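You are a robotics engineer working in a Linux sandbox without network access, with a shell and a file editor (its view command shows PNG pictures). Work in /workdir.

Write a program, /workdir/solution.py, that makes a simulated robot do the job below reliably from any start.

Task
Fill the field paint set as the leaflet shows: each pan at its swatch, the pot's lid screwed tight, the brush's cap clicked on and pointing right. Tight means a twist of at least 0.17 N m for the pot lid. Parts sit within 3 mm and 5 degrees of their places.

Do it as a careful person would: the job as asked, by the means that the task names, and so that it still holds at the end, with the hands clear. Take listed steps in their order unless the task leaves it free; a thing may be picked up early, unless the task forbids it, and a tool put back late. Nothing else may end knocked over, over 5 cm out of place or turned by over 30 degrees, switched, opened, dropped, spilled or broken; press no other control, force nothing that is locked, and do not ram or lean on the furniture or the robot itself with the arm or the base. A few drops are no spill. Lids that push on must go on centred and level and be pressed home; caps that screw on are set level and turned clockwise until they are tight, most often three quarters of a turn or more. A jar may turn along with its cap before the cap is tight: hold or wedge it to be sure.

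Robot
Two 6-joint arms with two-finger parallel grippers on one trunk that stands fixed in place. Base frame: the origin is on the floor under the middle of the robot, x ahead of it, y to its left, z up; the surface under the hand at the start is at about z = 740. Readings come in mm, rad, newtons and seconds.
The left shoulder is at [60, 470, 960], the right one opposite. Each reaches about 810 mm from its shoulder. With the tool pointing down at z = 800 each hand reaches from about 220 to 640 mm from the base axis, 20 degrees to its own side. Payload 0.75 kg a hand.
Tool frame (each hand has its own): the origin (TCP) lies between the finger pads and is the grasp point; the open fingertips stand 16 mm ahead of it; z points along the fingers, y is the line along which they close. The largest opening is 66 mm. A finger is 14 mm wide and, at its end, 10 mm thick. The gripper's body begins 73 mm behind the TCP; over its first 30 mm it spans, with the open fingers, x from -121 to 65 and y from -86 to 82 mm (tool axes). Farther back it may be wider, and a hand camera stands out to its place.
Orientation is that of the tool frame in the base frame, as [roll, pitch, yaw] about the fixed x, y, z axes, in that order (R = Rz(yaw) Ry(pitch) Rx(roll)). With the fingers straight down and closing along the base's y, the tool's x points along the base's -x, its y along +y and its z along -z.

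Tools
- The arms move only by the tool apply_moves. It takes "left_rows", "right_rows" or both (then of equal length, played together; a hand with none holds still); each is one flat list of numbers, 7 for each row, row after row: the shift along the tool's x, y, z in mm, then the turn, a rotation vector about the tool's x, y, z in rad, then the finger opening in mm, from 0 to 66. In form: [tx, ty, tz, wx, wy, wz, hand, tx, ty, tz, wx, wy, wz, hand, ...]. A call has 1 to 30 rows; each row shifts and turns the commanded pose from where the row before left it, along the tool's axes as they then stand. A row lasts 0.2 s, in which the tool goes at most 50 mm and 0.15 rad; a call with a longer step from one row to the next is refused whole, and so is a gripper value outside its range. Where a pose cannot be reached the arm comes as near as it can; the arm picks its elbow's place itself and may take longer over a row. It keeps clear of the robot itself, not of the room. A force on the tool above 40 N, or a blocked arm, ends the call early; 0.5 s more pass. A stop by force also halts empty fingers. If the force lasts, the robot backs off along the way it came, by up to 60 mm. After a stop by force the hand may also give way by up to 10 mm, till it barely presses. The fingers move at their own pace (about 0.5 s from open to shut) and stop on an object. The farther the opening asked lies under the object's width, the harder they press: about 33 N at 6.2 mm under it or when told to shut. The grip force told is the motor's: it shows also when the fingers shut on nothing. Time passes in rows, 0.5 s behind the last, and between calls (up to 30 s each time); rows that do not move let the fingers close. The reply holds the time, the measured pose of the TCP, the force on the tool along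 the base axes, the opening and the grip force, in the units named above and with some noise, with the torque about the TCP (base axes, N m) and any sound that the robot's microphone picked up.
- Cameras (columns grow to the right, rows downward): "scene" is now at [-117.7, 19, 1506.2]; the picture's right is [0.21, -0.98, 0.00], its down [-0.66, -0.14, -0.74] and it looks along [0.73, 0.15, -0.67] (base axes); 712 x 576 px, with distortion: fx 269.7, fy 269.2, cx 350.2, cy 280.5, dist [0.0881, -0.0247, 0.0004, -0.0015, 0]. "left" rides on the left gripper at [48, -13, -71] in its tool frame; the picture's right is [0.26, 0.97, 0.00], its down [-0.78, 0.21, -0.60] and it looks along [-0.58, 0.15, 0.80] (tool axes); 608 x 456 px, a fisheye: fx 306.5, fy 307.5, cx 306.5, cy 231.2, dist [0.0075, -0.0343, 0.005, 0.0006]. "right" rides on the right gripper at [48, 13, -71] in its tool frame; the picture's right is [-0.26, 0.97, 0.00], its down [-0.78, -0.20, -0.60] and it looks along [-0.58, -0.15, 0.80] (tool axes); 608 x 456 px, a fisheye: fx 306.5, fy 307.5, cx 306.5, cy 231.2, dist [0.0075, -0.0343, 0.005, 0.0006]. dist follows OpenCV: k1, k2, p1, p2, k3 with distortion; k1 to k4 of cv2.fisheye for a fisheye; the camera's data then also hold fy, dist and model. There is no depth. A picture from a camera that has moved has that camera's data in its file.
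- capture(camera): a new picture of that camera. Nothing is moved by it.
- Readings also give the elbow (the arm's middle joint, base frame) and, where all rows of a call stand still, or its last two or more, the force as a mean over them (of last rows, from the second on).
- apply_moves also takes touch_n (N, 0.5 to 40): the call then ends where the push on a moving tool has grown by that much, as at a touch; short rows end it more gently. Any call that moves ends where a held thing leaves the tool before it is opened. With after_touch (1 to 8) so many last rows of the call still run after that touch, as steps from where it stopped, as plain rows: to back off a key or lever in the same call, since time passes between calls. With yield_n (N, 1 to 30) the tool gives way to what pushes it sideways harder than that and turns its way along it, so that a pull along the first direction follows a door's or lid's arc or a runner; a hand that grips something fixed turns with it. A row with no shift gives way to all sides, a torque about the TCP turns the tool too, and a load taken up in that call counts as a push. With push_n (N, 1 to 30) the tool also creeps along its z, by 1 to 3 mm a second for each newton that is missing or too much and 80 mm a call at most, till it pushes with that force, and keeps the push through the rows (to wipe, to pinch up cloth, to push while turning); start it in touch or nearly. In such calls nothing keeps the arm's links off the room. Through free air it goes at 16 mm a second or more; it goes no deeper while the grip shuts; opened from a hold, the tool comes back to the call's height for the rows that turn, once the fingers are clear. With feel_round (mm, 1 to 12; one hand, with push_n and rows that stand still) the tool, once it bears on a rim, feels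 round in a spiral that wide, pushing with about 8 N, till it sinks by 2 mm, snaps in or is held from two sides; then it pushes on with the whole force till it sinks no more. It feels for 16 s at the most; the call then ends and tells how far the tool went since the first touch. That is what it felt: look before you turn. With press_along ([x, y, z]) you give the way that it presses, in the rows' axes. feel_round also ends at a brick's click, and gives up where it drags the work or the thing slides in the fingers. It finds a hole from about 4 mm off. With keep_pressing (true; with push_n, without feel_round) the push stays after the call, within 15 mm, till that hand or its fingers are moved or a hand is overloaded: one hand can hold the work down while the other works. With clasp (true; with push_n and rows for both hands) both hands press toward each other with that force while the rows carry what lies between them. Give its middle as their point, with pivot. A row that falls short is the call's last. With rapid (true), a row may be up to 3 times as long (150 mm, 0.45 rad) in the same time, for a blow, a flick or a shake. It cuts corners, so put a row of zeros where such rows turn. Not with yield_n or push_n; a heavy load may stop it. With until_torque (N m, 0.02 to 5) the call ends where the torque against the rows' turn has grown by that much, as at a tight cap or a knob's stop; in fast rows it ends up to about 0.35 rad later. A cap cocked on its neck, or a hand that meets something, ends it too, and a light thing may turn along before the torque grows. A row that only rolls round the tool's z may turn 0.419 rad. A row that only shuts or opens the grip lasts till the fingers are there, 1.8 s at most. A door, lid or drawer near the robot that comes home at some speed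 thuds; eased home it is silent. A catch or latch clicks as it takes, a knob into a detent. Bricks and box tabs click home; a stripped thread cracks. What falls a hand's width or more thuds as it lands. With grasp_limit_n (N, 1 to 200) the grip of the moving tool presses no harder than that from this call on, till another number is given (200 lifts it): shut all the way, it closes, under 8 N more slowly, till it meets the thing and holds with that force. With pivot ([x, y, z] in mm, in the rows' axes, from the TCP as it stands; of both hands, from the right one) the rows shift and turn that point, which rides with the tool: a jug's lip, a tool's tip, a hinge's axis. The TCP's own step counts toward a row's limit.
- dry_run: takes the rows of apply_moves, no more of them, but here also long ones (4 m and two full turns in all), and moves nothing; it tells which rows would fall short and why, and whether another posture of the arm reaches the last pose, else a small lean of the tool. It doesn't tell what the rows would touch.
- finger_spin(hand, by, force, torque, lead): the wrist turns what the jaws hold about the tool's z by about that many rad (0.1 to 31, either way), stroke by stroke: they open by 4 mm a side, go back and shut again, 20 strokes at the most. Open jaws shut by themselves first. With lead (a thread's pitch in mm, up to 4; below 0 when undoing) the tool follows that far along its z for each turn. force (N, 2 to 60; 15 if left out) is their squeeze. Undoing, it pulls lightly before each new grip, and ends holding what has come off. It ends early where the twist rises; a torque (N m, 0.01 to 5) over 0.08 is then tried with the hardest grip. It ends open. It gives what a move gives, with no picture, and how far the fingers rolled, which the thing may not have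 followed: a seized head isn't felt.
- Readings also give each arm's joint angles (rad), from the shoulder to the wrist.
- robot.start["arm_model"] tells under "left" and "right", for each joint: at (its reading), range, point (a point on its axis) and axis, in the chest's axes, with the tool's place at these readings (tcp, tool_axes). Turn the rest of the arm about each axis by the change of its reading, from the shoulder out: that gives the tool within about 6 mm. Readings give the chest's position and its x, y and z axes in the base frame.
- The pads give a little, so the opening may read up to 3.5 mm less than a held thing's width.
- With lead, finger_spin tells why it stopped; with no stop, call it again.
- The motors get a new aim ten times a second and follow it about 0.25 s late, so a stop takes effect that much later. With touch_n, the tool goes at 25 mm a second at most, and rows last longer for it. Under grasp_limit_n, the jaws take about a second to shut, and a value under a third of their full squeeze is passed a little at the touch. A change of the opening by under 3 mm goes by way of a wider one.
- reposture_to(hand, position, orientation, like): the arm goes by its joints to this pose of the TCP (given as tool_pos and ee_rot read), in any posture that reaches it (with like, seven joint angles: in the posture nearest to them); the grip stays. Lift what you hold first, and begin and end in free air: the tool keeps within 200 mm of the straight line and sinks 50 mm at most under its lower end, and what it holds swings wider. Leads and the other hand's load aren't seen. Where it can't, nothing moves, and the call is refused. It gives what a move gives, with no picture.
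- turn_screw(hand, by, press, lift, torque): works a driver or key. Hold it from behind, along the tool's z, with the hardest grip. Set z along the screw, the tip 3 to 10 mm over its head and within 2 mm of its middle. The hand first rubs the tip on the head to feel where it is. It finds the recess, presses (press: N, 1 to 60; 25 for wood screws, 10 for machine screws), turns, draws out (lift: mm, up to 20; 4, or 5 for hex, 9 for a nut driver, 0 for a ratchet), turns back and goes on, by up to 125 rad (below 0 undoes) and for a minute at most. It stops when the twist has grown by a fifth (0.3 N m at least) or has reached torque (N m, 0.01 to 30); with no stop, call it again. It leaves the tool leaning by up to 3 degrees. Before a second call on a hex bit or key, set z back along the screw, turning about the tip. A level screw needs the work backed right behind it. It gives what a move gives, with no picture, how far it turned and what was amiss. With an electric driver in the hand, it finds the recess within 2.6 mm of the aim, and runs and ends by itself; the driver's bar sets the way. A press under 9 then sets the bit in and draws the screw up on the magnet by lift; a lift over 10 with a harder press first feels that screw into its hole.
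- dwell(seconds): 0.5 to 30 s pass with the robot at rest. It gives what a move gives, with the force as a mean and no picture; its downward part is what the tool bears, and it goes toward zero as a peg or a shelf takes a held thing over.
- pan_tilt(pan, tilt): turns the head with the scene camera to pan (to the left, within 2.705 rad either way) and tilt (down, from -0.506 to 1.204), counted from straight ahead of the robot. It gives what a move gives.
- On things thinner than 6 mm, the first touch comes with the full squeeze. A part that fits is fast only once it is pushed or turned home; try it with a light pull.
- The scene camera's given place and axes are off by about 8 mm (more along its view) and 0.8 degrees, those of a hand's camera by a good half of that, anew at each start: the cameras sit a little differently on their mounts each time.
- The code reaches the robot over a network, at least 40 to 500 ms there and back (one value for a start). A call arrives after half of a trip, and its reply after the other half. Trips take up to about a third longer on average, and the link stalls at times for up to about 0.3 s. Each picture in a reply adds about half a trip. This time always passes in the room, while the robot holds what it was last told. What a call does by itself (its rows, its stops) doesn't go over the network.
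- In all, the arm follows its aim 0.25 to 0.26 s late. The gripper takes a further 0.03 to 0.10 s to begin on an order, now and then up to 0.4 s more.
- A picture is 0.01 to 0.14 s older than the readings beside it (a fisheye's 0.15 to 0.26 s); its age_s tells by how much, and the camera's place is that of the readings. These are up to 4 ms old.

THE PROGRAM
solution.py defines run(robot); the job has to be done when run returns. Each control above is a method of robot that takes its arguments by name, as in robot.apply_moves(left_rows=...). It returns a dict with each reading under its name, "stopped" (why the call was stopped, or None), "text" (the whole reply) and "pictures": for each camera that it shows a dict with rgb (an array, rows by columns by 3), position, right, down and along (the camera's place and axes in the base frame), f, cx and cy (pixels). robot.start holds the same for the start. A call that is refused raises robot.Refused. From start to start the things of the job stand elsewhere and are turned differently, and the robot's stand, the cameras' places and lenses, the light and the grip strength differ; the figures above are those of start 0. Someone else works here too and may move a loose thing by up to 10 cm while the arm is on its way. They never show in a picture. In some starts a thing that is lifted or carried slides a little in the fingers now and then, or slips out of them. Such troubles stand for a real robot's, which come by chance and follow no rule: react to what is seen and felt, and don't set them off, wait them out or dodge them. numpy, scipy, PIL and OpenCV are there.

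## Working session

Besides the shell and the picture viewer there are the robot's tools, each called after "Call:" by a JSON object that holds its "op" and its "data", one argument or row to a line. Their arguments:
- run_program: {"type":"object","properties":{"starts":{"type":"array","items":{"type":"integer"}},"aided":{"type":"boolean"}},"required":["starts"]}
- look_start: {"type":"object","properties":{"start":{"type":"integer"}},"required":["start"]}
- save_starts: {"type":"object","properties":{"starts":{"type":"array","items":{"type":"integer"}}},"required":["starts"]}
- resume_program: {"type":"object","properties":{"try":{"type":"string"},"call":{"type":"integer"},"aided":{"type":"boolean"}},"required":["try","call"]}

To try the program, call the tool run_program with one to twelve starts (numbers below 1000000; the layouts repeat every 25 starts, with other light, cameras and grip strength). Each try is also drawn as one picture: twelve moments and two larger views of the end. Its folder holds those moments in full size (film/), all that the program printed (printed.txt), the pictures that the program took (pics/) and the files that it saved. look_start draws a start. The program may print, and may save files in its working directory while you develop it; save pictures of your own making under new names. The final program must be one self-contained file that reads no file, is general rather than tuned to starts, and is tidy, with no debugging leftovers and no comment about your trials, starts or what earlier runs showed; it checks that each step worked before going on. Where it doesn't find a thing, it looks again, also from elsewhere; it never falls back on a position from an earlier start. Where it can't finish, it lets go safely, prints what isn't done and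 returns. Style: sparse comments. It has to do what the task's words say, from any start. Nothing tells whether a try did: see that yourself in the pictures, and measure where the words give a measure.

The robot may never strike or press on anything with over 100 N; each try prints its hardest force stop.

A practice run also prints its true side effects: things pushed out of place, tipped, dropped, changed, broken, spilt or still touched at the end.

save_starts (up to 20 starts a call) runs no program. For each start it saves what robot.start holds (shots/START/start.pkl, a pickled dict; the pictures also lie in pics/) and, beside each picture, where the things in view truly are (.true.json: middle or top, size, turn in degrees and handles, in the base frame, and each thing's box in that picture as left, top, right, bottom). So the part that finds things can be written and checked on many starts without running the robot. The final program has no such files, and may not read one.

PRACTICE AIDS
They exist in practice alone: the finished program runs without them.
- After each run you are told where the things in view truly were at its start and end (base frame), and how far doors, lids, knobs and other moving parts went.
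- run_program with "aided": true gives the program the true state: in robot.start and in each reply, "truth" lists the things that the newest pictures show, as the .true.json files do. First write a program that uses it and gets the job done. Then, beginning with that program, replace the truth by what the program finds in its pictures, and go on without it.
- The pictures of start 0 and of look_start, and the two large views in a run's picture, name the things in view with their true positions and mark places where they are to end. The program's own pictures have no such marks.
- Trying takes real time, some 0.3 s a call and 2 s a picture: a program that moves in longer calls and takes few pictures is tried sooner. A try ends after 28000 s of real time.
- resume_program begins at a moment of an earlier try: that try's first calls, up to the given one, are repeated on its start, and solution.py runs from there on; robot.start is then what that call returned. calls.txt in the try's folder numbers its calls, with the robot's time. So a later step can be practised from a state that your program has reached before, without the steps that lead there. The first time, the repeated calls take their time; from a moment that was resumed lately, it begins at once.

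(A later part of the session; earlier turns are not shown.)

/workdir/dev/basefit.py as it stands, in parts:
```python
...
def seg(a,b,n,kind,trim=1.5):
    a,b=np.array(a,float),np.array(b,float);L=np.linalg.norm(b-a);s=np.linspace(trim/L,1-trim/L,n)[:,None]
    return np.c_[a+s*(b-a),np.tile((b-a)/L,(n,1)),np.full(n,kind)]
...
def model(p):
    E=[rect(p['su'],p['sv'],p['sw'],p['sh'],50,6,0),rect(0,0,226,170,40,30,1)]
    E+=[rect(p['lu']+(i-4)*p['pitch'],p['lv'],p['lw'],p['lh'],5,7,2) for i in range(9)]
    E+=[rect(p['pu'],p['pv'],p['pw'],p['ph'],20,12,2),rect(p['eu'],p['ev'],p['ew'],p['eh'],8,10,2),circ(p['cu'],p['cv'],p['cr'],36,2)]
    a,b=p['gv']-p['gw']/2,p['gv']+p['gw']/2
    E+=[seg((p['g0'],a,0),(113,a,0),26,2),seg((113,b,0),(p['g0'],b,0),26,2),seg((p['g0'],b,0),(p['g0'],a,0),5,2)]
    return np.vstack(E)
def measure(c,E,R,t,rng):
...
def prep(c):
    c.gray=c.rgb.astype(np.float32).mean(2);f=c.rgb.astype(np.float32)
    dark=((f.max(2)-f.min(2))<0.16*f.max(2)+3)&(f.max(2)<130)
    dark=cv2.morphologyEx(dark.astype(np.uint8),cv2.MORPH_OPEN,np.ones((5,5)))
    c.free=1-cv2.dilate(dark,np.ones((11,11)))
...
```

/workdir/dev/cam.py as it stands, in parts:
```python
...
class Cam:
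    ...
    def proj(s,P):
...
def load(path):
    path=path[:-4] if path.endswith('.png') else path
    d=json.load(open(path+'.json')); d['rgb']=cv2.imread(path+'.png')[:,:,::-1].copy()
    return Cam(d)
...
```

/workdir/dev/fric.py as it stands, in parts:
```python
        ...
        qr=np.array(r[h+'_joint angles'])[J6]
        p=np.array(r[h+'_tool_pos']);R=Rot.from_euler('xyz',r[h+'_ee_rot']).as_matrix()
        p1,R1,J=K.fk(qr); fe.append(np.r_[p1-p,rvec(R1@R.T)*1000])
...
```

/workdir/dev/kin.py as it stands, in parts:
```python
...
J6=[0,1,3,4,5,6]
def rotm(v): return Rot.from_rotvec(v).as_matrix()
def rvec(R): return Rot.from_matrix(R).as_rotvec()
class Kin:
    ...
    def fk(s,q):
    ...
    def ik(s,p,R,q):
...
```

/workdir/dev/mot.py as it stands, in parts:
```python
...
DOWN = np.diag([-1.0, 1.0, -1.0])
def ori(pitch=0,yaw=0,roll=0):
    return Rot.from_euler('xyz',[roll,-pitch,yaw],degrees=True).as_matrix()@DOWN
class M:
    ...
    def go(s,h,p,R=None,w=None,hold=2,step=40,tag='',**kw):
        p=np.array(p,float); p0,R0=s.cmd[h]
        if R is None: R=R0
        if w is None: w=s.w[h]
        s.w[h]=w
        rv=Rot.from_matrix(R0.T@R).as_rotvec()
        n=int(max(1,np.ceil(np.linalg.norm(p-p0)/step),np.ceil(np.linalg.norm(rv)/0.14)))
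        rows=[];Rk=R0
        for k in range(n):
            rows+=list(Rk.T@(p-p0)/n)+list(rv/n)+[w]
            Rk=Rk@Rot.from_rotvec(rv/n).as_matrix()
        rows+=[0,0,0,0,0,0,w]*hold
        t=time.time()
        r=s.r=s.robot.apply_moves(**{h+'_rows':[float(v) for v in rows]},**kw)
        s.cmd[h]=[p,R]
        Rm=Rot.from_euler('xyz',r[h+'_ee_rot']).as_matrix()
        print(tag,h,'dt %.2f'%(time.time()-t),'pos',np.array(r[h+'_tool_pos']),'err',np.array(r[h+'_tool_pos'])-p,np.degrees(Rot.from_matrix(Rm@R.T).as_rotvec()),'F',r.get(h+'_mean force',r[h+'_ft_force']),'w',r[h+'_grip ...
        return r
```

View /workdir/dev/img/a.png

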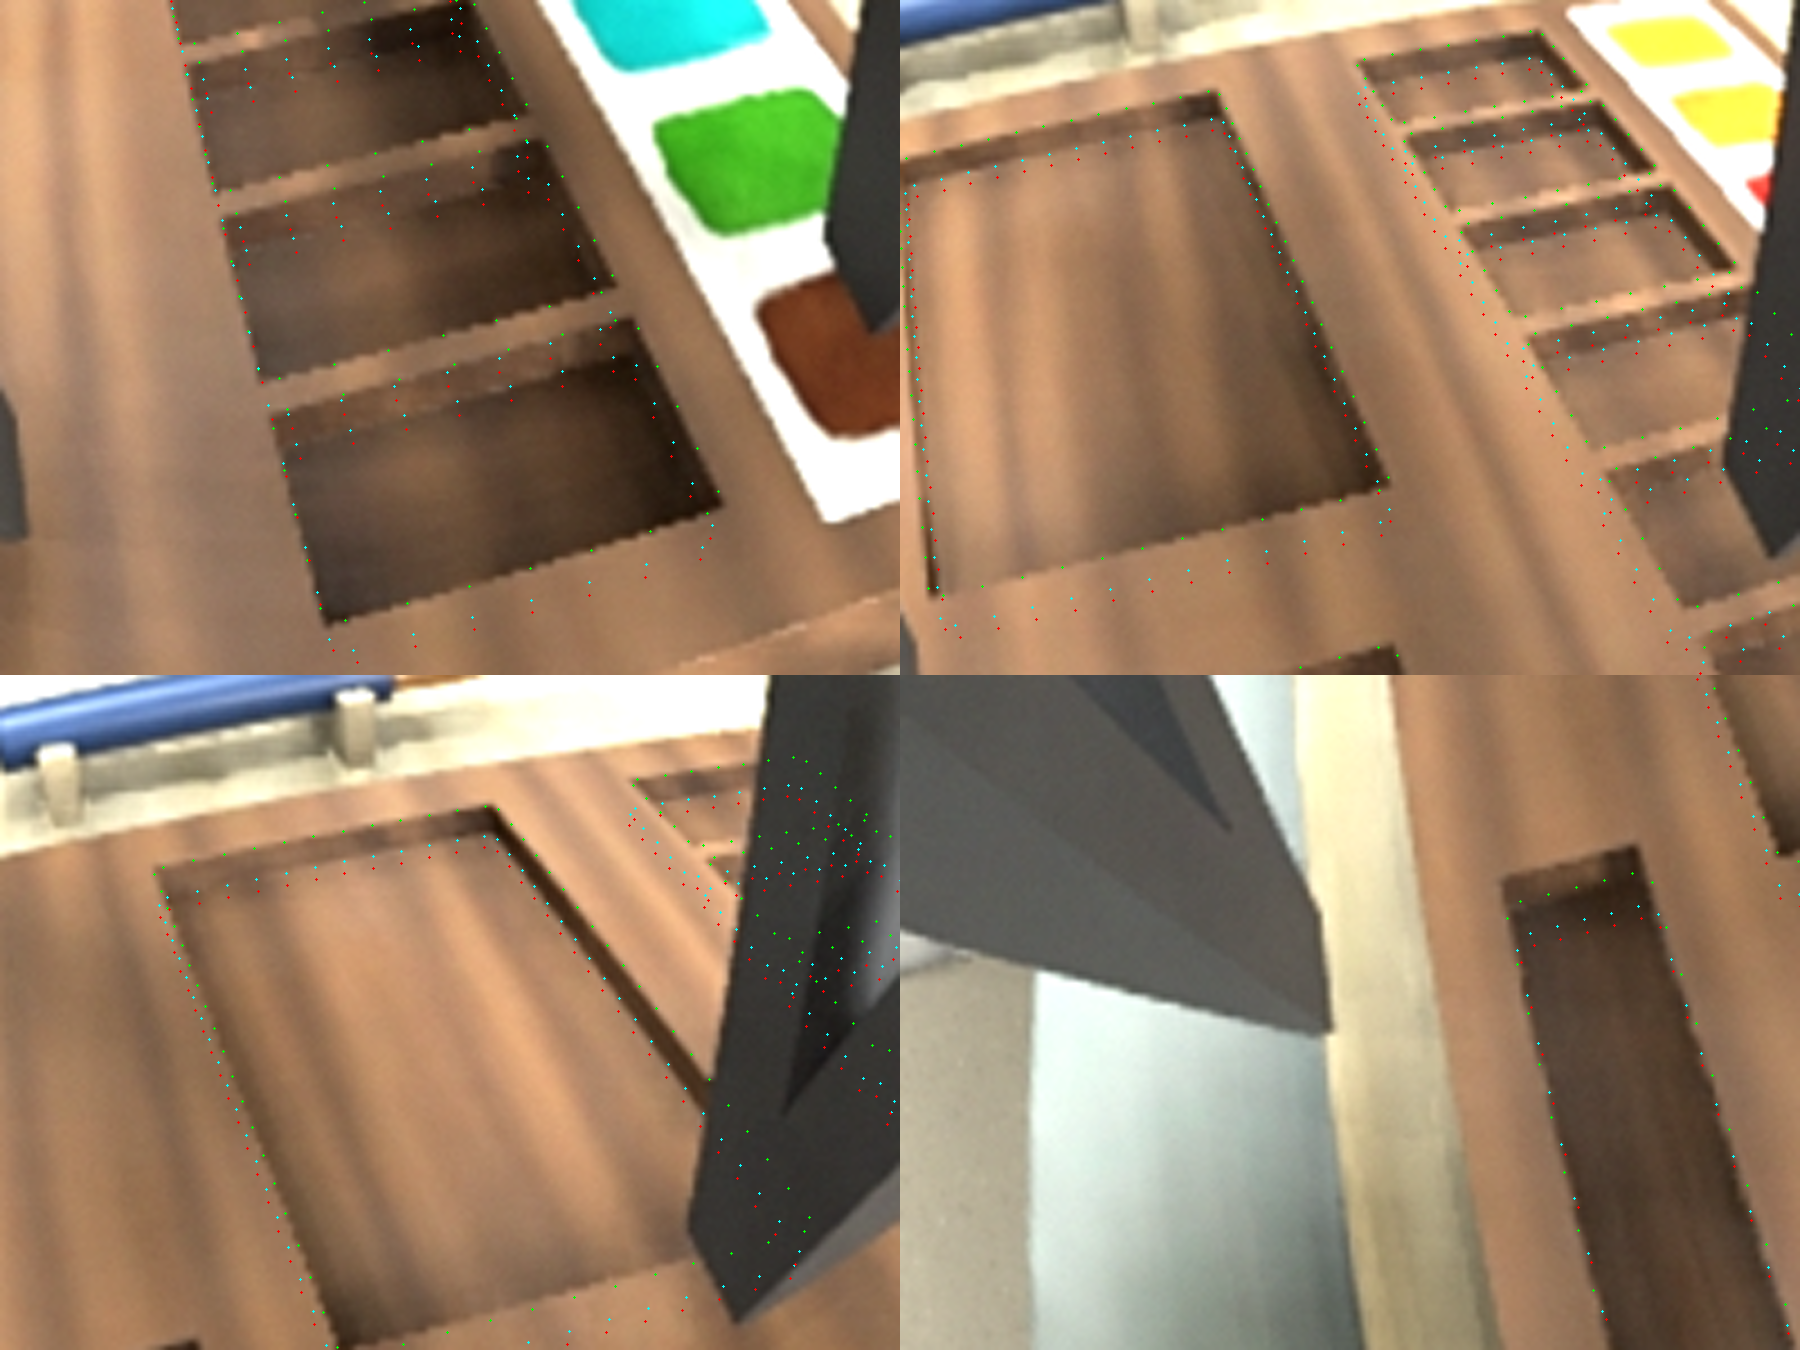

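```bash
cd /workdir; cat > dev/calib0.py <<'E'
import sys; sys.path.insert(0,'/workdir/dev')
from basefit import *
am,log=pickle.load(open('/workdir/runs/007_start1/log.pkl','rb'))
p,F=pickle.load(open('dev/basefit.pkl','rb'))
p.update(sv=68.2,sw=212,sh=24,pitch=23,lv=34,lw=19.8,lh=30.8,lu=0,su=0)
E=model(p);RB=rotm([0,0,-np.pi/2]);TB=np.array([390,-10,769.])
def refine(c,R,t):
    def pose(x): return rotm(x[3:6])@R,t+x[:3]
    for rng,mx in((7,1),(5,2),(3,2),(2,2),(2,2)):
        q,n,ok,b=measure(c,E,R,t,rng);ok&=E[:,6]<=mx
        x=least_squares(lambda x:np.r_[((c.proj(E[ok,:3]@pose(x)[0].T+pose(x)[1])-q[ok])*n[ok]).sum(1)+np.where(E[ok,6]==0,x[6],0),x[:3]/20,x[3:6]/0.06,x[6]],np.zeros(7),loss='cauchy',f_scale=0.3+rng/10,x_scale=[1,1,1,.01,.01,.01,1]).x
        R,t=pose(x)
    return R,t,ok.sum()
def grav(K,q):
    # gravity moment arms of a mass at the wrist and of one at the tool, per joint
    p,R,J=K.fk(q);out=[]
    for back in(200,100):
        pt=-R[:,2]*back;out.append(J[2]+np.cross(J[3:].T,pt)[:,2])
    return out
def predict(K,k,h,x,mode):
    r=log[k][1];c=Cam(log[k][2]);q=np.array(r[h+'_joint angles'])[J6]
    g=grav(K,q)[1]/400
    dq=x[:6].copy()
    if mode>=1: dq+=x[12:18]*g
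    if mode>=2: dq+=x[18:24]*np.tanh(g*40)
    if mode>=3: dq+=x[24:30]*np.sign(q-np.array(log[k-1][1][h+'_joint angles'])[J6])
    p0,R0,_=K.fk(q);p1,R1,_=K.fk(q+dq)
    Rc=R1@R0.T@c.R@rotm(x[6:9]);pc=p1+R1@R0.T@(c.p-p0)+R1@x[9:12]
    return Rc,pc,p1,R1
if __name__=='__main__':
  for h,ks in(('left',[1,2,4,5,6,7,8,12,13,14]),('right',[27,28,29,31,32,33,34,35,36,38,39,40,41])):
    K=Kin(am[h]);obs={k:F[k][:2] for k in ks}
    def res(x,mode):
        o=[]
        for k,(R,t) in obs.items():
            c=Cam(log[k][2]);Rc=RB@R.T@c.R;pc=TB+RB@R.T@(c.p-t)
            Rp,pp,p1,_=predict(K,k,h,x,mode)
            tcp=pc+Rc@Rp.T@(p1-pp)
            o.append(np.r_[tcp-p1,np.degrees(rvec(Rc@Rp.T))*3])
        return np.r_[np.ravel(o),x[:6]/0.08,x[6:9]/0.015,x[9:12]/5,x[12:]/0.05]
    for it in range(2):
        x=least_squares(res,np.zeros(30),args=(1,),loss='soft_l1').x
        for k in (range(16) if h=='left' else range(27,43)):
            c=Cam(log[k][2]);prep(c);Rp,pp,_,_=predict(K,k,h,x,1)
            R,t,n=refine(c,c.R@Rp.T@RB,c.p+c.R@Rp.T@(TB-pp))
            if n>250: obs[k]=(R,t)
    for mode in range(4):
        x=least_squares(res,np.zeros(30),args=(mode,),loss='soft_l1').x;r=res(x,mode)[:6*len(obs)].reshape(-1,6)/[1,1,1,3,3,3]
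        print(h,mode,len(obs),'rms',np.sqrt((r**2).mean(0)),'dq',np.degrees(x[:6]),'mount',np.degrees(x[6:9]),x[9:12],'\n     ',np.degrees(x[12:12+6*mode]))
        if mode==1: 
            for k,rr in zip(obs,r): print('    ',k,rr)
E
python3 dev/calib0.py
```

```text
left 0 14 rms [0.64 0.95 0.74 0.16 0.14 0.09] dq [ 0.75  2.14 -2.61 -4.53  2.95 -0.63] mount [-0.25  0.05  0.12] [ 0.65 -1.67 -6.54] 
      []
left 1 14 rms [0.54 0.88 0.71 0.18 0.13 0.08] dq [ 0.74  2.16 -1.45 -4.55  2.95 -0.64] mount [-0.23  0.05  0.11] [ 0.76 -1.73 -6.59] 
      [ 0.   -0.01  1.7   2.14 -0.33  0.  ]
     1 [-0.84 -2.11 -2.28  0.63  0.32  0.07]
     2 [-0.01 -1.2   0.16  0.05 -0.04 -0.07]
     4 [-0.3  -0.24 -0.08  0.03 -0.19  0.03]
     5 [ 0.78 -0.27  0.11 -0.03  0.04  0.05]
     6 [ 0.06 -0.37  0.17  0.04  0.02  0.05]
     7 [-0.43 -0.48  0.47 -0.03  0.    0.05]
     8 [-0.32 -0.81 -0.06  0.15 -0.02  0.17]
     12 [-0.15 -0.1   0.44  0.02 -0.03 -0.03]
     13 [ 0.63 -0.16  0.42 -0.02 -0.09 -0.07]
     14 [ 0.21  0.51 -1.01  0.08  0.02 -0.12]
     3 [-0.42  0.25  0.32 -0.09 -0.01 -0.07]
     9 [ 0.57  0.56  0.12 -0.04  0.11  0.01]
     10 [ 0.82  1.44  0.16  0.    0.13 -0.04]
     11 [ 0.91  0.98 -0.2  -0.1   0.19 -0.11]
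left 2 14 rms [0.5  0.78 0.71 0.22 0.11 0.05] dq [ 0.75  1.75 -1.12 -4.59  2.81 -0.64] mount [-0.16  0.06  0.12] [ 0.89 -1.68 -7.36] 
      [-0.    0.12  1.51  0.23 -0.27 -0.    0.   -0.65  0.43  0.29  0.02 -0.  ]
left 3 14 rms [0.5  0.77 0.68 0.2  0.1  0.05] dq [ 0.75  1.55 -1.4  -4.57  2.85 -0.65] mount [-0.18  0.06  0.13] [ 0.81 -1.75 -7.12] 
      [-0.   -0.06  1.    0.29 -0.24 -0.    0.   -0.58  0.53  0.22  0.   -0.   -0.03 -0.01  0.03 -0.02 -0.02 -0.05]
right 0 15 rms [0.33 0.82 0.39 0.09 0.11 0.04] dq [-0.63  1.1  -1.59  0.34  2.14  0.18] mount [-0.38  0.07  0.02] [ 4.59  3.   -6.12] 
      []
right 1 15 rms [0.3  0.74 0.35 0.11 0.09 0.04] dq [-0.63  1.56 -1.25  0.33  2.14  0.18] mount [-0.37  0.06  0.01] [ 4.64  2.97 -6.16] 
      [-0.    0.33  0.52  1.16 -1.02 -0.  ]
     27 [-0.52  0.81 -0.19 -0.37  0.08 -0.07]
     28 [ 0.36  1.86  1.07 -0.12 -0.17 -0.05]
     29 [-0.13  0.62 -0.08 -0.05 -0.    0.  ]
     31 [ 0.02 -0.04 -0.43 -0.01 -0.09 -0.01]
     32 [ 0.52  0.12 -0.2  -0.01 -0.03  0.03]
     33 [-0.23  0.22 -0.25  0.02  0.01  0.02]
     34 [ 0.19  0.44 -0.06  0.04  0.01  0.02]
     35 [-0.09  0.82 -0.09 -0.05  0.01 -0.02]
     36 [ 0.18 -0.55  0.13  0.06  0.07  0.04]
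     38 [ 0.43 -0.9   0.31  0.16  0.24  0.1 ]
     39 [-0.25 -0.03  0.29  0.03  0.06  0.02]
     40 [ 0.3   0.08  0.16 -0.04  0.01  0.02]
     41 [ 0.24 -0.72 -0.3  -0.    0.06  0.03]
     30 [-0.07 -0.2   0.01 -0.    0.08  0.02]
     37 [ 0.32 -1.09  0.16  0.03  0.12  0.02]
right 2 15 rms [0.28 0.67 0.35 0.14 0.1  0.04] dq [-0.63  1.11 -0.91  0.34  2.14  0.16] mount [-0.37  0.02 -0.01] [ 4.71  2.9  -6.05] 
      [-0.    0.31  0.54  0.22 -0.15 -0.   -0.   -0.43  0.35  0.11 -0.11 -0.01]
right 3 15 rms [0.29 0.65 0.34 0.14 0.09 0.04] dq [-0.63  1.26 -0.85  0.34  2.14  0.16] mount [-0.37  0.02 -0.01] [ 4.69  2.93 -6.08] 
      [-0.    0.46  0.65  0.24 -0.21 -0.    0.   -0.48  0.33  0.1  -0.1  -0.01 -0.01  0.02  0.01  0.    0.01 -0.  ]
```

```bash
cd /workdir; cat > dev/fing0.py <<'E'
import sys,pickle; sys.path.insert(0,'/workdir/dev')
from cam import *
from kin import *
from scipy.optimize import least_squares
np.set_printoptions(precision=2,suppress=True,linewidth=170)
am,log=pickle.load(open('/workdir/runs/007_start1/log.pkl','rb'))
def toolcam(k):
    h,r,pic=log[k][:3];c=Cam(pic);R=Rot.from_euler('xyz',r[h+'_ee_rot']).as_matrix()
    c.p=R.T@(c.p-r[h+'_tool_pos']);c.R=R.T@c.R;return c,r[h+'_gripper_width']
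if __name__=='__main__':
    ims=[]
    for k in (21,23,47,49):
        c,w=toolcam(k);print(log[k][0],w,c.p,c.R.T.ravel())
        for sg in(1,-1):
            u=c.proj([0,sg*w/2,16]);x0,y0=int(u[0]-45),int(u[1]-30);s=5
            im=cv2.resize((255*(c.rgb[y0:y0+90,x0:x0+90,::-1]/255)**0.55).astype(np.uint8),None,fx=s,fy=s,interpolation=cv2.INTER_CUBIC)
            for P in([0,sg*w/2,16],[7,sg*w/2,16],[-7,sg*w/2,16],[0,sg*w/2,0]):
                cv2.circle(im,tuple(((c.proj(P)-[x0,y0]+0.5)*s-0.5).round().astype(int).tolist()),2,(0,0,255),-1)
            cv2.putText(im,f'{k} {sg} {x0},{y0}',(5,20),0,0.6,(0,0,255),2);ims.append(im)
    cv2.imwrite('dev/img/a.png',np.vstack([np.hstack(ims[:4]),np.hstack(ims[4:])]))
E
python3 dev/fing0.py
```

```text
left 66.0 [ 48.55 -13.47 -70.38] [ 0.26  0.97 -0.   -0.78  0.2  -0.6  -0.58  0.15  0.8 ]
left 30.0 [ 48.43 -13.84 -70.36] [ 0.26  0.97 -0.   -0.78  0.21 -0.6  -0.58  0.15  0.8 ]
right 66.0 [ 48.89  12.68 -70.52] [-0.26  0.97 -0.   -0.78 -0.21 -0.6  -0.58 -0.15  0.8 ]
right 29.8 [ 48.51  12.58 -70.69] [-0.26  0.97 -0.   -0.78 -0.21 -0.6  -0.58 -0.15  0.8 ]
```

View /workdir/dev/img/a.png

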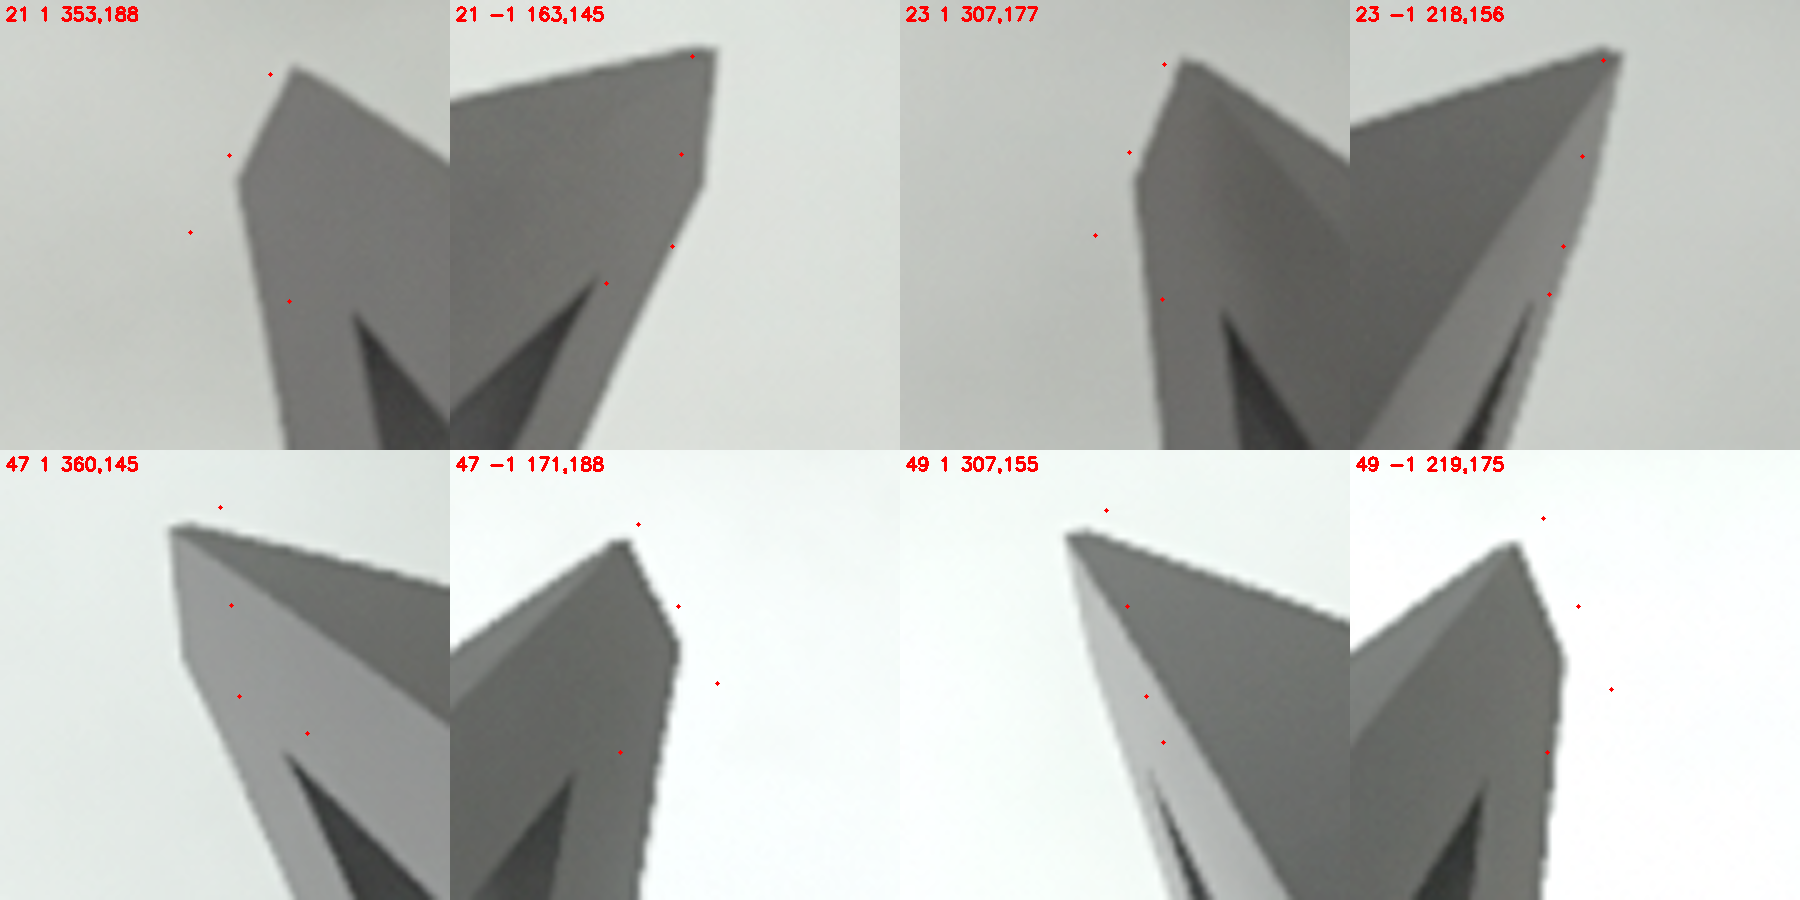

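```bash
cd /workdir; cat > dev/fing1.py <<'E'
import sys; sys.path.insert(0,'/workdir/dev')
from fing0 import *
from scipy.ndimage import map_coordinates
from basefit import seg
import copy
def fmodel(g,w):
    a,s,t,m,gap,zt,s2=g;E=[]
    for sg in(1,-1):
        y=w/2+gap;f=np.array([1,sg,1.])
        for A,B,n in(((a,y,zt),(-a,y,zt),6),((-a,y,zt),(-a-s*40,y,zt-40),14),((a+s2*30,y+t+m*30,zt-30),(a,y+t,zt),14)):
            e=seg(np.array(A)*f,np.array(B)*f,n,sg,1.2);E.append(e)
    return np.vstack(E)
def moved(c,x):
    d=copy.copy(c);d.p=c.p+x[:3];d.R=rotm(x[3:6]/100)@c.R;return d
def meas(c,E,rng):
    uv=c.proj(E[:,:3]);d=c.proj(E[:,:3]+E[:,3:6]*0.5)-uv;d/=np.linalg.norm(d,axis=1)[:,None]
    n=np.c_[-d[:,1],d[:,0]]*E[:,6:7];s=np.arange(-rng-1,rng+1.01,0.5)
    pr=np.mean([map_coordinates(c.gray,[uv[:,1,None]+n[:,1,None]*s+d[:,1,None]*k,uv[:,0,None]+n[:,0,None]*s+d[:,0,None]*k],order=1,mode='nearest') for k in(-1,0,1)],0)
    gr=pr[:,3:]-pr[:,:-3];sm=(s[3:]+s[:-3])/2;gs=gr*(pr[:,:-3]<150)
    k=np.clip(gs.argmax(1),1,len(sm)-2);i=np.arange(len(k));a,b,cc=gr[i,k-1],gr[i,k],gr[i,k+1]
    off=sm[k]+0.5*np.clip(0.5*(a-cc)/np.minimum(a-2*b+cc,-1e-9),-1,1)
    return uv+n*off[:,None],n,(b>15)&(gs.argmax(1)==k)
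G=[[toolcam(k) for k in range(21,24)],[toolcam(k) for k in range(47,50)]]
for s in range(25):
    if s==1: continue
    d=pickle.load(open(f'shots/{s}/start.pkl','rb'))
    for h in('left','right'):
        c=Cam(d['pictures'][h]);R=Rot.from_euler('xyz',d[h+'_ee_rot']).as_matrix()
        c.p=R.T@(c.p-d[h+'_tool_pos']);c.R=R.T@c.R;G.append([(c,66)])
print('nominal',np.mean([g[0][0].p*[1,np.sign(g[0][0].p[1]),1] for g in G],0),np.std([g[0][0].p*[1,np.sign(g[0][0].p[1]),1] for g in G],0))
for g in G:
    for c,w in g: c.gray=c.rgb.astype(np.float32).mean(2)
    for c,w in g[1:]: c.p,c.R=g[0][0].p,g[0][0].R
g0=np.array([4.7,0.36,1.5,0.5,0,16,0.36]);X=np.zeros((len(G),6))
for rng in(20,14,8,4,3,2,2):
    M=[[meas(moved(c,x),fmodel(g0,w),rng) for c,w in g] for g,x in zip(G,X)]
    def res1(gp,x,g,ms): return np.r_[np.concatenate([((moved(c,x).proj(fmodel(gp,w)[ok,:3])-q[ok])*n[ok]).sum(1) for (c,w),(q,n,ok) in zip(g,ms)]),x[:3]/3*0.3,x[3:]/0.5*0.3]
    def res(z): return np.concatenate([res1(z[:7],z[7+6*i:13+6*i],g,ms) for i,(g,ms) in enumerate(zip(G,M))])
    z=np.r_[g0,X.ravel()];S=np.zeros((len(res(z)),len(z)),bool);S[:,:7]=1;o=0
    for i,(g,ms) in enumerate(zip(G,M)):
        n=len(res1(g0,X[i],g,ms));S[o:o+n,7+6*i:13+6*i]=1;o+=n
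    r=least_squares(res,z,jac_sparsity=S,loss='soft_l1' if rng>4 else 'cauchy',f_scale=0.4,max_nfev=15,x_scale='jac');g0=r.x[:7];X=r.x[7:].reshape(-1,6)
    print(rng,np.round(g0,3).tolist(),np.median(np.abs(r.fun)).round(2),X.mean(0),X.std(0))
print(X[:2]);print(np.abs(X).max(0));print([int(sum(m[2].sum() for m in ms)) for ms in M])
E
time python3 dev/fing1.py
```

```text
nominal [ 48.19  12.73 -70.41] [0.65 0.76 0.36]
20 [4.579, 0.171, 3.354, 0.09, 0.522, 16.743, 0.281] 0.82 [-1.71  0.05 -0.56  0.02 -0.88 -0.1 ] [2.95 1.01 2.9  1.31 1.77 1.43]
14 [4.679, 0.184, 3.548, 0.129, 0.454, 16.91, 0.293] 0.68 [-1.75  0.08 -1.15 -0.11 -0.89 -0.08] [3.   1.14 3.33 1.45 1.74 1.35]
8 [5.04, 0.164, 2.002, 0.186, 1.038, 18.6, 0.281] 0.19 [-1.1   0.05 -2.4  -0.09 -0.45 -0.07] [2.88 2.72 4.27 2.96 0.93 0.98]
4 [5.053, 0.165, 1.85, 0.187, 1.034, 18.621, 0.282] 0.17 [-1.09  0.05 -2.41 -0.1  -0.45 -0.07] [2.9  2.73 4.28 2.96 0.94 1.01]
3 [5.056, 0.165, 1.782, 0.187, 1.036, 18.617, 0.282] 0.16 [-1.09  0.05 -2.43 -0.1  -0.45 -0.07] [2.9  2.74 4.27 2.95 0.94 1.02]
2 [5.063, 0.165, 1.72, 0.188, 1.039, 18.622, 0.283] 0.15 [-1.09  0.05 -2.43 -0.1  -0.45 -0.07] [2.9  2.75 4.28 2.95 0.94 1.03]
2 [5.068, 0.165, 1.685, 0.188, 1.04, 18.623, 0.282] 0.15 [-1.09  0.05 -2.43 -0.1  -0.45 -0.07] [2.9  2.76 4.27 2.95 0.94 1.04]
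[[-1.21  2.15 -1.97  3.32  0.64  1.84]
 [ 1.27 -1.14 -5.48 -3.81  1.28 -1.54]]
[ 8.1   6.2  12.19  5.29  2.22  2.16]
[186, 186, 67, 52, 67, 68, 43, 64, 68, 68, 67, 64, 68, 65, 68, 67, 67, 46, 49, 68, 68, 67, 68, 66, 68, 65, 68, 67, 68, 62, 66, 64, 25, 67, 67, 66, 67, 64, 66, 67, 68, 66, 67, 67, 68, 63, 68, 66, 68, 65]
real	1m21.254s
user	1m18.797s
sys	0m0.843s
```

```bash
cd /workdir; python3 - <<'E'
s=open('dev/fing1.py').read()
s=s.replace("a,s,t,m,gap,zt,s2=g;E=[]","a,s,t,m,gap,zt,s2,m2=g;E=[]").replace("(-a-s*40,y,zt-40)","(-a-s*40,y+m2*40,zt-40)")
s=s.replace("g0=np.array([4.7,0.36,1.5,0.5,0,16,0.36])","g0=np.array([4.8,0.2,1.5,0.25,0.5,16,0.28,0.05])")
s=s.replace("z[:7],z[7+6*i:13+6*i]","z[:8],z[8+6*i:14+6*i]").replace("S[:,:7]","S[:,:8]").replace("7+6*i:13+6*i]=1","8+6*i:14+6*i]=1").replace("r.x[:7];X=r.x[7:]","r.x[:8];X=r.x[8:]")
s=s.replace("(20,14,8,4,3,2,2)","(20,14,8,6,3,2)")
s+='''
ims=[]
for i,j in((0,0),(0,2),(1,0),(1,2)):
    c,w=G[i][j];c=moved(c,X[i]);im=cv2.resize((255*(c.rgb[140:380,130:490,::-1]/255)**0.55).astype(np.uint8),None,fx=2.5,fy=2.5,interpolation=cv2.INTER_CUBIC)
    for u in c.proj(fmodel(g0,w)[:,:3]): cv2.circle(im,tuple(((u-[130,140]+0.5)*2.5-0.5).round().astype(int).tolist()),2,(0,0,255),-1)
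    ims.append(im)
cv2.imwrite('dev/img/a.png',np.vstack([np.hstack(ims[:2]),np.hstack(ims[2:])]))
'''
open('dev/fing1.py','w').write(s)
E
python3 dev/fing1.py
```

```text
nominal [ 48.19  12.73 -70.41] [0.65 0.76 0.36]
20 [4.938, 0.234, 1.801, 0.25, 0.434, 16.202, 0.278, 0.041] 0.86 [-1.    0.04 -1.31 -0.05 -0.5   0.11] [1.62 1.46 3.59 1.43 1.22 0.62]
14 [4.94, 0.246, 1.886, 0.249, 0.415, 16.346, 0.273, 0.047] 0.44 [-1.27  0.09 -1.16  0.   -0.74  0.06] [2.03 1.75 4.89 1.65 1.43 0.79]
8 [4.948, 0.282, 1.928, 0.289, 0.461, 16.507, 0.258, 0.064] 0.19 [-1.21  0.13 -1.4  -0.04 -0.79  0.13] [2.49 2.11 5.41 1.49 1.09 0.79]
6 [4.93, 0.349, 1.881, 0.405, 0.131, 16.914, 0.211, 0.094] 0.1 [-2.39  0.12 -0.02 -0.05 -0.11  0.18] [3.12 3.02 6.11 0.6  0.54 1.  ]
3 [4.921, 0.348, 1.892, 0.406, 0.137, 16.908, 0.211, 0.094] 0.11 [-2.39  0.12 -0.02 -0.05 -0.12  0.18] [3.13 3.03 6.11 0.58 0.54 0.99]
2 [4.916, 0.348, 1.889, 0.406, 0.14, 16.906, 0.211, 0.093] 0.1 [-2.39  0.11 -0.01 -0.05 -0.12  0.18] [3.13 3.03 6.14 0.57 0.54 0.99]
[[-2.12 -1.64  0.04 -0.11 -0.23  0.28]
 [ 0.71  2.78 -2.9  -0.32 -0.08 -0.04]]
[ 9.09  7.52 21.2   1.41  2.89  5.76]
[204, 196, 67, 47, 67, 68, 33, 65, 68, 68, 67, 65, 68, 64, 68, 67, 68, 66, 67, 68, 67, 65, 68, 67, 68, 65, 68, 15, 68, 27, 32, 65, 33, 65, 68, 66, 68, 64, 66, 66, 67, 65, 67, 66, 67, 64, 68, 67, 54, 63]
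```

View /workdir/dev/img/a.png

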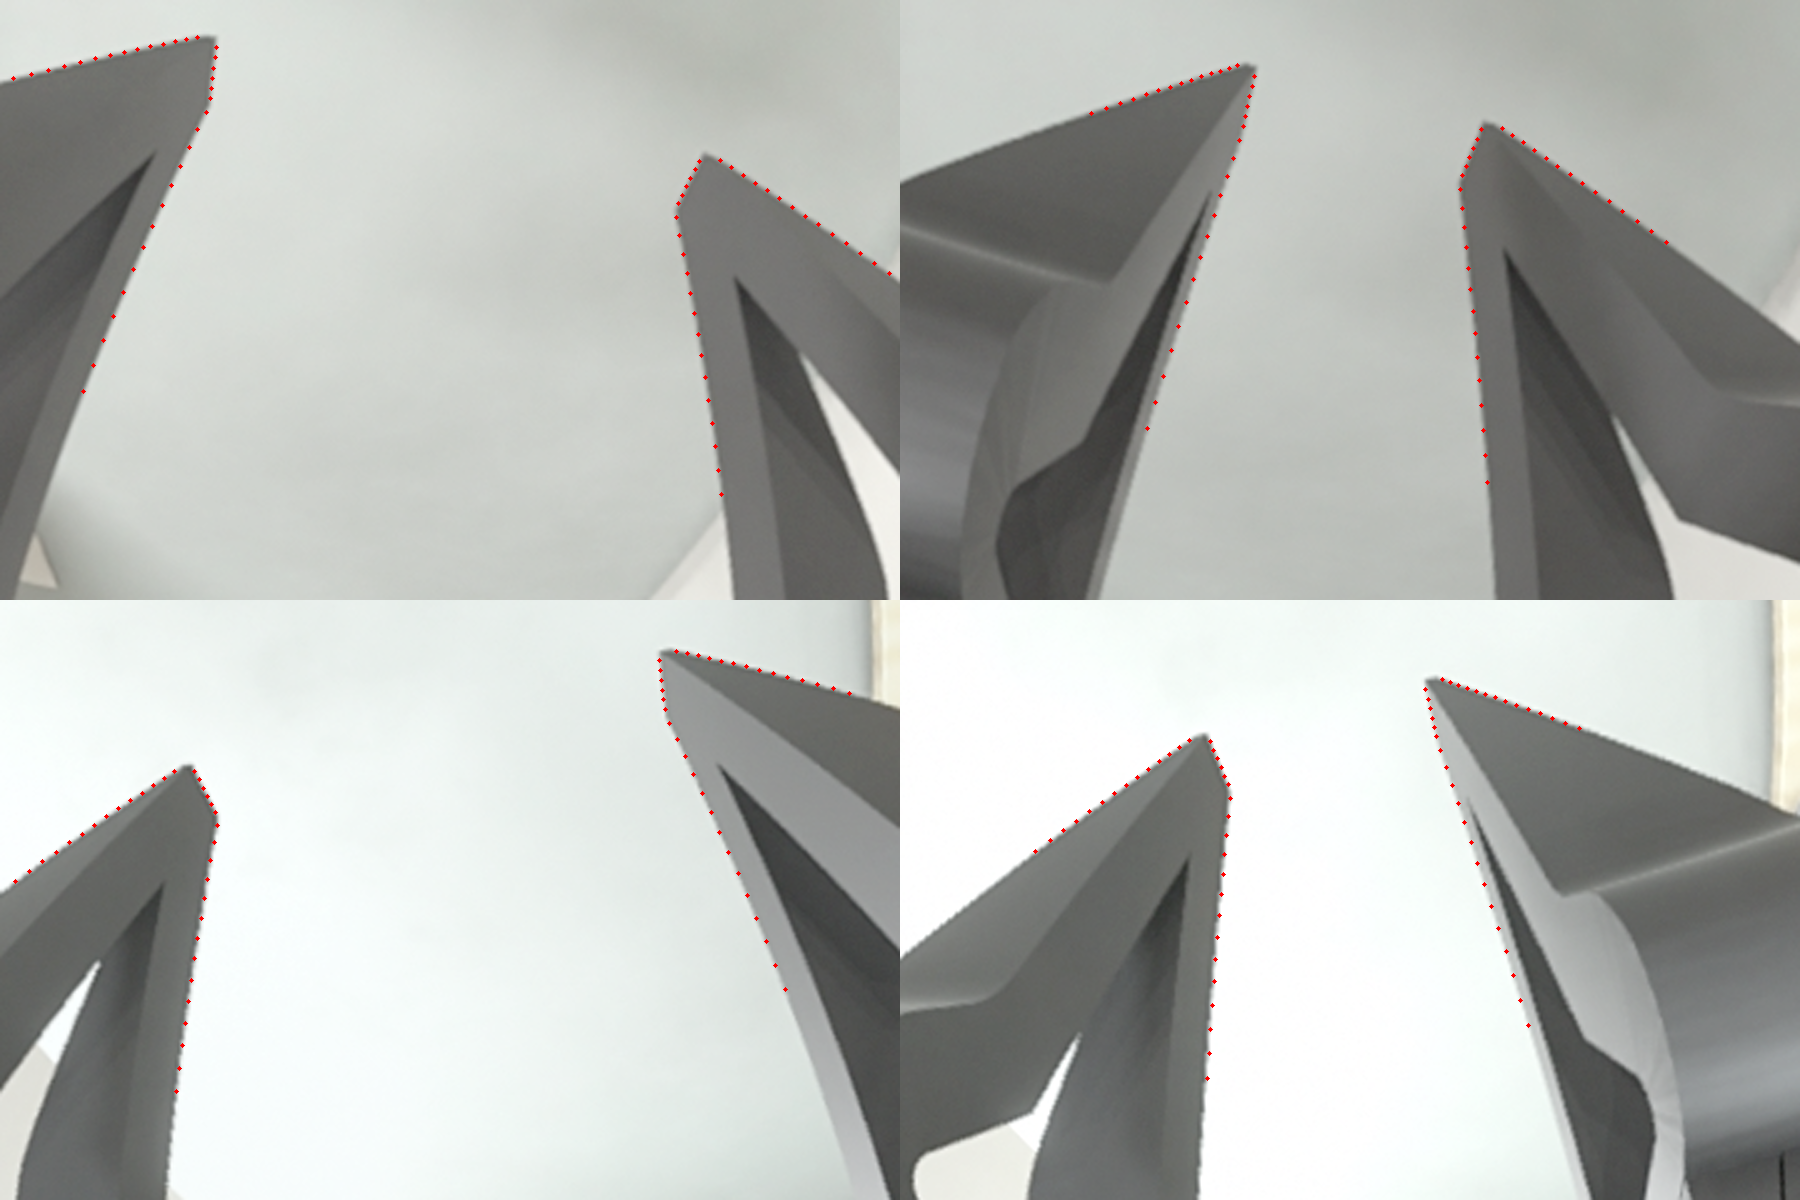

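```bash
cd /workdir; cat > solution.py <<'E'
import sys,pickle,time; sys.path.insert(0,'/workdir/dev')
from mot import *
from kin import *
def run(robot):
    log=[];rng=np.random.default_rng(2);H=('left','right')
    K={h:Kin(robot.start['arm_model'][h]) for h in H};cmd={};q0={}
    def play(tag,seq):
        kw={}
        for h in H:
            rows=[]
            for d in seq[h]:
                p,R,_=K[h].fk(q0[h]+np.array(d)/1000);p0,R0=cmd[h]
                rows+=list(R0.T@(p-p0))+list(rvec(R0.T@R))+[66];cmd[h]=(p,R)
            kw[h+'_rows']=[float(v) for v in rows]
        r=robot.apply_moves(**kw);r.pop('pictures');log.append((tag,dict(q0),seq,r));return r
    mid=np.array([0,-8,0,0,0,0.]);kin=np.array([2.5,19,6,5,5,4.])
    for cen,o in [((425,90,830),(10,-80)),((450,230,830),(0,0))]:
        for h,sg in zip(H,(1,-1)):
            p,R=np.array(cen)*[1,sg,1.],ori(o[0],o[1]*sg)
            r=robot.reposture_to(hand=h,position=p.tolist(),orientation=Rot.from_matrix(R).as_euler('xyz').tolist())
            cmd[h]=(p,R);q0[h]=K[h].ik(p,R,np.array(r[h+'_joint angles'])[J6])[0]
            print(r['time_s'],r['stopped'],r[h+'_tool_pos'],(q0[h]-np.array(r[h+'_joint angles'])[J6])*1000)
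        for k in range(24):
            s=np.array([1,-1,1,1,1,1.])*(1 if k<12 else -1);seq={}
            for h in H:
                e=rng.uniform(-3,3,6)*(k%12>=5)
                back=mid+e-s*(kin+20);end=mid+e+s*kin
                seq[h]=[(back+mid)/2,back,back,mid+e+s*(kin-10),end,end];seq[h+'e']=e
            play('A%d'%(k//12),seq)
        for k in range(12):
            seq={}
            for h in H:
                e=rng.uniform(-4,4,6)
                seq[h]=[mid+e+(kin+a*np.array([.5,.7,.8,1,1,1]))*(-1)**i for i,a in enumerate((12,10,8,7,6,5,4,3,2,1,0))]+[mid+e];seq[h+'e']=e
            play('B',seq)
    # stiffness: press on the bare table
    for h,sg in zip(H,(1,-1)):
        p,R=np.array([430,sg*440,800.]),DOWN
        r=robot.reposture_to(hand=h,position=p.tolist(),orientation=Rot.from_matrix(R).as_euler('xyz').tolist())
    robot.apply_moves(left_rows=[0,0,0,0,0,0,20.]*3,right_rows=[0,0,0,0,0,0,20.]*3)
    z=800
    for dz in [10,10]+[5]*13+[-5]*8:
        row=[0,0,dz,0,0,0,20.]+[0,0,0,0,0,0,20.]*2;z-=dz
        r=robot.apply_moves(left_rows=row,right_rows=row);r.pop('pictures');log.append(('C',z,None,r))
        if r['stopped']: print(r['text']);break
    row=[0,0,-40,0,0,0,20.]*3;robot.apply_moves(left_rows=row,right_rows=row)
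    pickle.dump((robot.start['arm_model'],log),open('log.pkl','wb'))
E
```

```text
(no output)
```

Call:
{"op": "run_program", "data": {
  "starts": [1]
}}

```text
start 1: the program crashed; ended at 2 s after 2 calls; force stops 0; side effects: none; picture: runs/008_start1/film.png
truly, at the start (base frame, mm): paint set base middle [390.0, -10.0, 760.0], turned -90.0 degrees; yellow full pan middle [585.0, 16.0, 757.0], turned -81.0 degrees; orange full pan middle [520.0, -62.0, 757.0], turned -81.0 degrees; red full pan middle [587.0, 82.0, 757.0], turned -74.0 degrees; pink full pan middle [446.0, -156.0, 757.0], turned 17.0 degrees; purple full pan middle [520.0, -10.0, 757.0], turned -104.0 degrees; blue full pan middle [570.0, -158.0, 757.0], turned -40.0 degrees; teal full pan middle [520.0, 94.0, 757.0], turned -81.0 degrees; green full pan middle [585.0, -36.0, 757.0], turned -86.0 degrees; brown full pan middle [520.0, 42.0, 757.0], turned -86.0 degrees; mixing plate middle [547.0, 215.0, 758.0], turned 85.0 degrees; grey eraser middle [540.0, -267.0, 758.0], turned 165.0 degrees; water pot middle [319.0, -225.0, 771.0], turned 109.0 degrees; pocket brush middle [378.0, 149.0, 765.0], turned -90.0 degrees; pot lid middle [414.0, -255.0, 757.0], turned -45.0 degrees; brush cap middle [372.0, 214.0, 765.0], turned -90.0 degrees
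truly, at the end (base frame, mm): paint set base middle [390.0, -10.0, 760.0], turned -90.0 degrees; yellow full pan middle [585.0, 16.0, 757.0], turned -81.0 degrees; orange full pan middle [520.0, -62.0, 757.0], turned -81.0 degrees; red full pan middle [587.0, 82.0, 757.0], turned -74.0 degrees; pink full pan middle [446.0, -156.0, 757.0], turned 17.0 degrees; purple full pan middle [520.0, -10.0, 757.0], turned -104.0 degrees; blue full pan middle [570.0, -158.0, 757.0], turned -40.0 degrees; teal full pan middle [520.0, 94.0, 757.0], turned -81.0 degrees; green full pan middle [585.0, -36.0, 757.0], turned -86.0 degrees; brown full pan middle [520.0, 42.0, 757.0], turned -86.0 degrees; mixing plate middle [547.0, 215.0, 758.0], turned 85.0 degrees; grey eraser middle [540.0, -267.0, 758.0], turned 165.0 degrees; water pot middle [319.0, -225.0, 771.0], turned 109.0 degrees; pocket brush middle [378.0, 149.0, 765.0], turned -90.0 degrees; pot lid middle [414.0, -255.0, 757.0], turned -45.0 degrees; brush cap middle [372.0, 214.0, 765.0], turned -90.0 degrees
2.0 None [420.0, 93.4, 823.3] [ -3.19  -5.78 -12.56   3.78  -5.24  -5.37]
Traceback (most recent call last):
  File "solution.py", line 20, in run
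    r=robot.reposture_to(hand=h,position=p.tolist(),orientation=Rot.from_matrix(R).as_euler('xyz').tolist())
Refused: it found no way there; nothing moved
```

```bash
cd /workdir; sed -i 's/\[((425,90,830),(10,-80)),((450,230,830),(0,0))\]/[((520,200,830),(10,-80)),((450,230,830),(0,0))]/' solution.py
```

```text
(no output)
```

Call:
{"op": "run_program", "data": {
  "starts": [1]
}}

```text
start 1: the program ran to its end; ended at 194 s after 90 calls; force stops 1, the hardest at 47 N; side effects: none; picture: runs/009_start1/film.png
truly, at the start (base frame, mm): paint set base middle [390.0, -10.0, 760.0], turned -90.0 degrees; yellow full pan middle [585.0, 16.0, 757.0], turned -81.0 degrees; orange full pan middle [520.0, -62.0, 757.0], turned -81.0 degrees; red full pan middle [587.0, 82.0, 757.0], turned -74.0 degrees; pink full pan middle [446.0, -156.0, 757.0], turned 17.0 degrees; purple full pan middle [520.0, -10.0, 757.0], turned -104.0 degrees; blue full pan middle [570.0, -158.0, 757.0], turned -40.0 degrees; teal full pan middle [520.0, 94.0, 757.0], turned -81.0 degrees; green full pan middle [585.0, -36.0, 757.0], turned -86.0 degrees; brown full pan middle [520.0, 42.0, 757.0], turned -86.0 degrees; mixing plate middle [547.0, 215.0, 758.0], turned 85.0 degrees; grey eraser middle [540.0, -267.0, 758.0], turned 165.0 degrees; water pot middle [319.0, -225.0, 771.0], turned 109.0 degrees; pocket brush middle [378.0, 149.0, 765.0], turned -90.0 degrees; pot lid middle [414.0, -255.0, 757.0], turned -45.0 degrees; brush cap middle [372.0, 214.0, 765.0], turned -90.0 degrees
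truly, at the end (base frame, mm): paint set base middle [390.0, -10.0, 760.0], turned -90.0 degrees; yellow full pan middle [585.0, 16.0, 757.0], turned -81.0 degrees; orange full pan middle [520.0, -62.0, 757.0], turned -81.0 degrees; red full pan middle [587.0, 82.0, 757.0], turned -74.0 degrees; pink full pan middle [446.0, -156.0, 757.0], turned 17.0 degrees; purple full pan middle [520.0, -10.0, 757.0], turned -104.0 degrees; blue full pan middle [570.0, -158.0, 757.0], turned -40.0 degrees; teal full pan middle [520.0, 94.0, 757.0], turned -81.0 degrees; green full pan middle [585.0, -36.0, 757.0], turned -86.0 degrees; brown full pan middle [520.0, 42.0, 757.0], turned -86.0 degrees; mixing plate middle [547.0, 215.0, 758.0], turned 85.0 degrees; grey eraser middle [540.0, -267.0, 758.0], turned 165.0 degrees; water pot middle [319.0, -225.0, 771.0], turned 109.0 degrees; pocket brush middle [378.0, 149.0, 765.0], turned -90.0 degrees; pot lid middle [414.0, -255.0, 757.0], turned -45.0 degrees; brush cap middle [372.0, 214.0, 765.0], turned -90.0 degrees
2.2 None [514.7, 201.5, 824.6] [ -2.78  -2.3  -14.86   2.57   0.17  -1.47]
4.3 None [513.6, -202.1, 823.3] [ -3.77  -2.57 -18.8    5.61  -1.74  -7.57]
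89.7 None [444.6, 233.7, 809.3] [  3.51 -46.25   1.55  -6.52  -3.86   7.49]
91.7 None [445.8, -232.8, 809.8] [  3.61 -47.44   6.49  -6.47  -4.74   9.46]
time_s: 192.1
left_tool_pos: [429.3, 439.8, 755.9]
left_ee_rot: [-3.138, -0.002, 3.126]
left_ft_force: [-6.0, 0.8, 13.3]
left_mean force: [-16.01, 2.46, 35.0]
left_moment: [-0.29, -0.04, -0.12]
left_gripper_width: 20.3
left_gripper_force: 0.1
left_joint angles: [0.08, 0.487, 0.0, 2.019, 0.007, 0.637, 0.058]
left_elbow: [253.5, 454.8, 1196.3]
right_tool_pos: [428.7, -439.7, 755.5]
right_ee_rot: [3.14, -0.003, 3.14]
right_ft_force: [-5.2, -0.7, 13.4]
right_mean force: [-17.41, -1.96, 34.98]
right_moment: [-0.23, -0.05, -0.06]
right_gripper_width: 20.3
right_gripper_force: 0.5
right_joint angles: [0.082, 0.487, 0.0, 2.021, 0.002, 0.639, 0.08]
right_elbow: [252.1, -453.5, 1198.7]
left joints allow a turn about the tool's z of: [3.142, -2.967]
right joints allow a turn about the tool's z of: [2.967, -3.142]
chest position: [-0.6, 0.1, 960.1]
chest axes: [[1.0, 0.0, 0.0007], [0.0, 1.0, 0.0], [-0.0007, 0.0, 1.0]]
head pan, tilt: [-0.183, 0.951]
stops so far: 1, the hardest at 47 N
stopped in row 3 (right hand): the force on the tool passed its limit at 47 N (the readings are from after the stop); the commanded pose is now the measured one
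```

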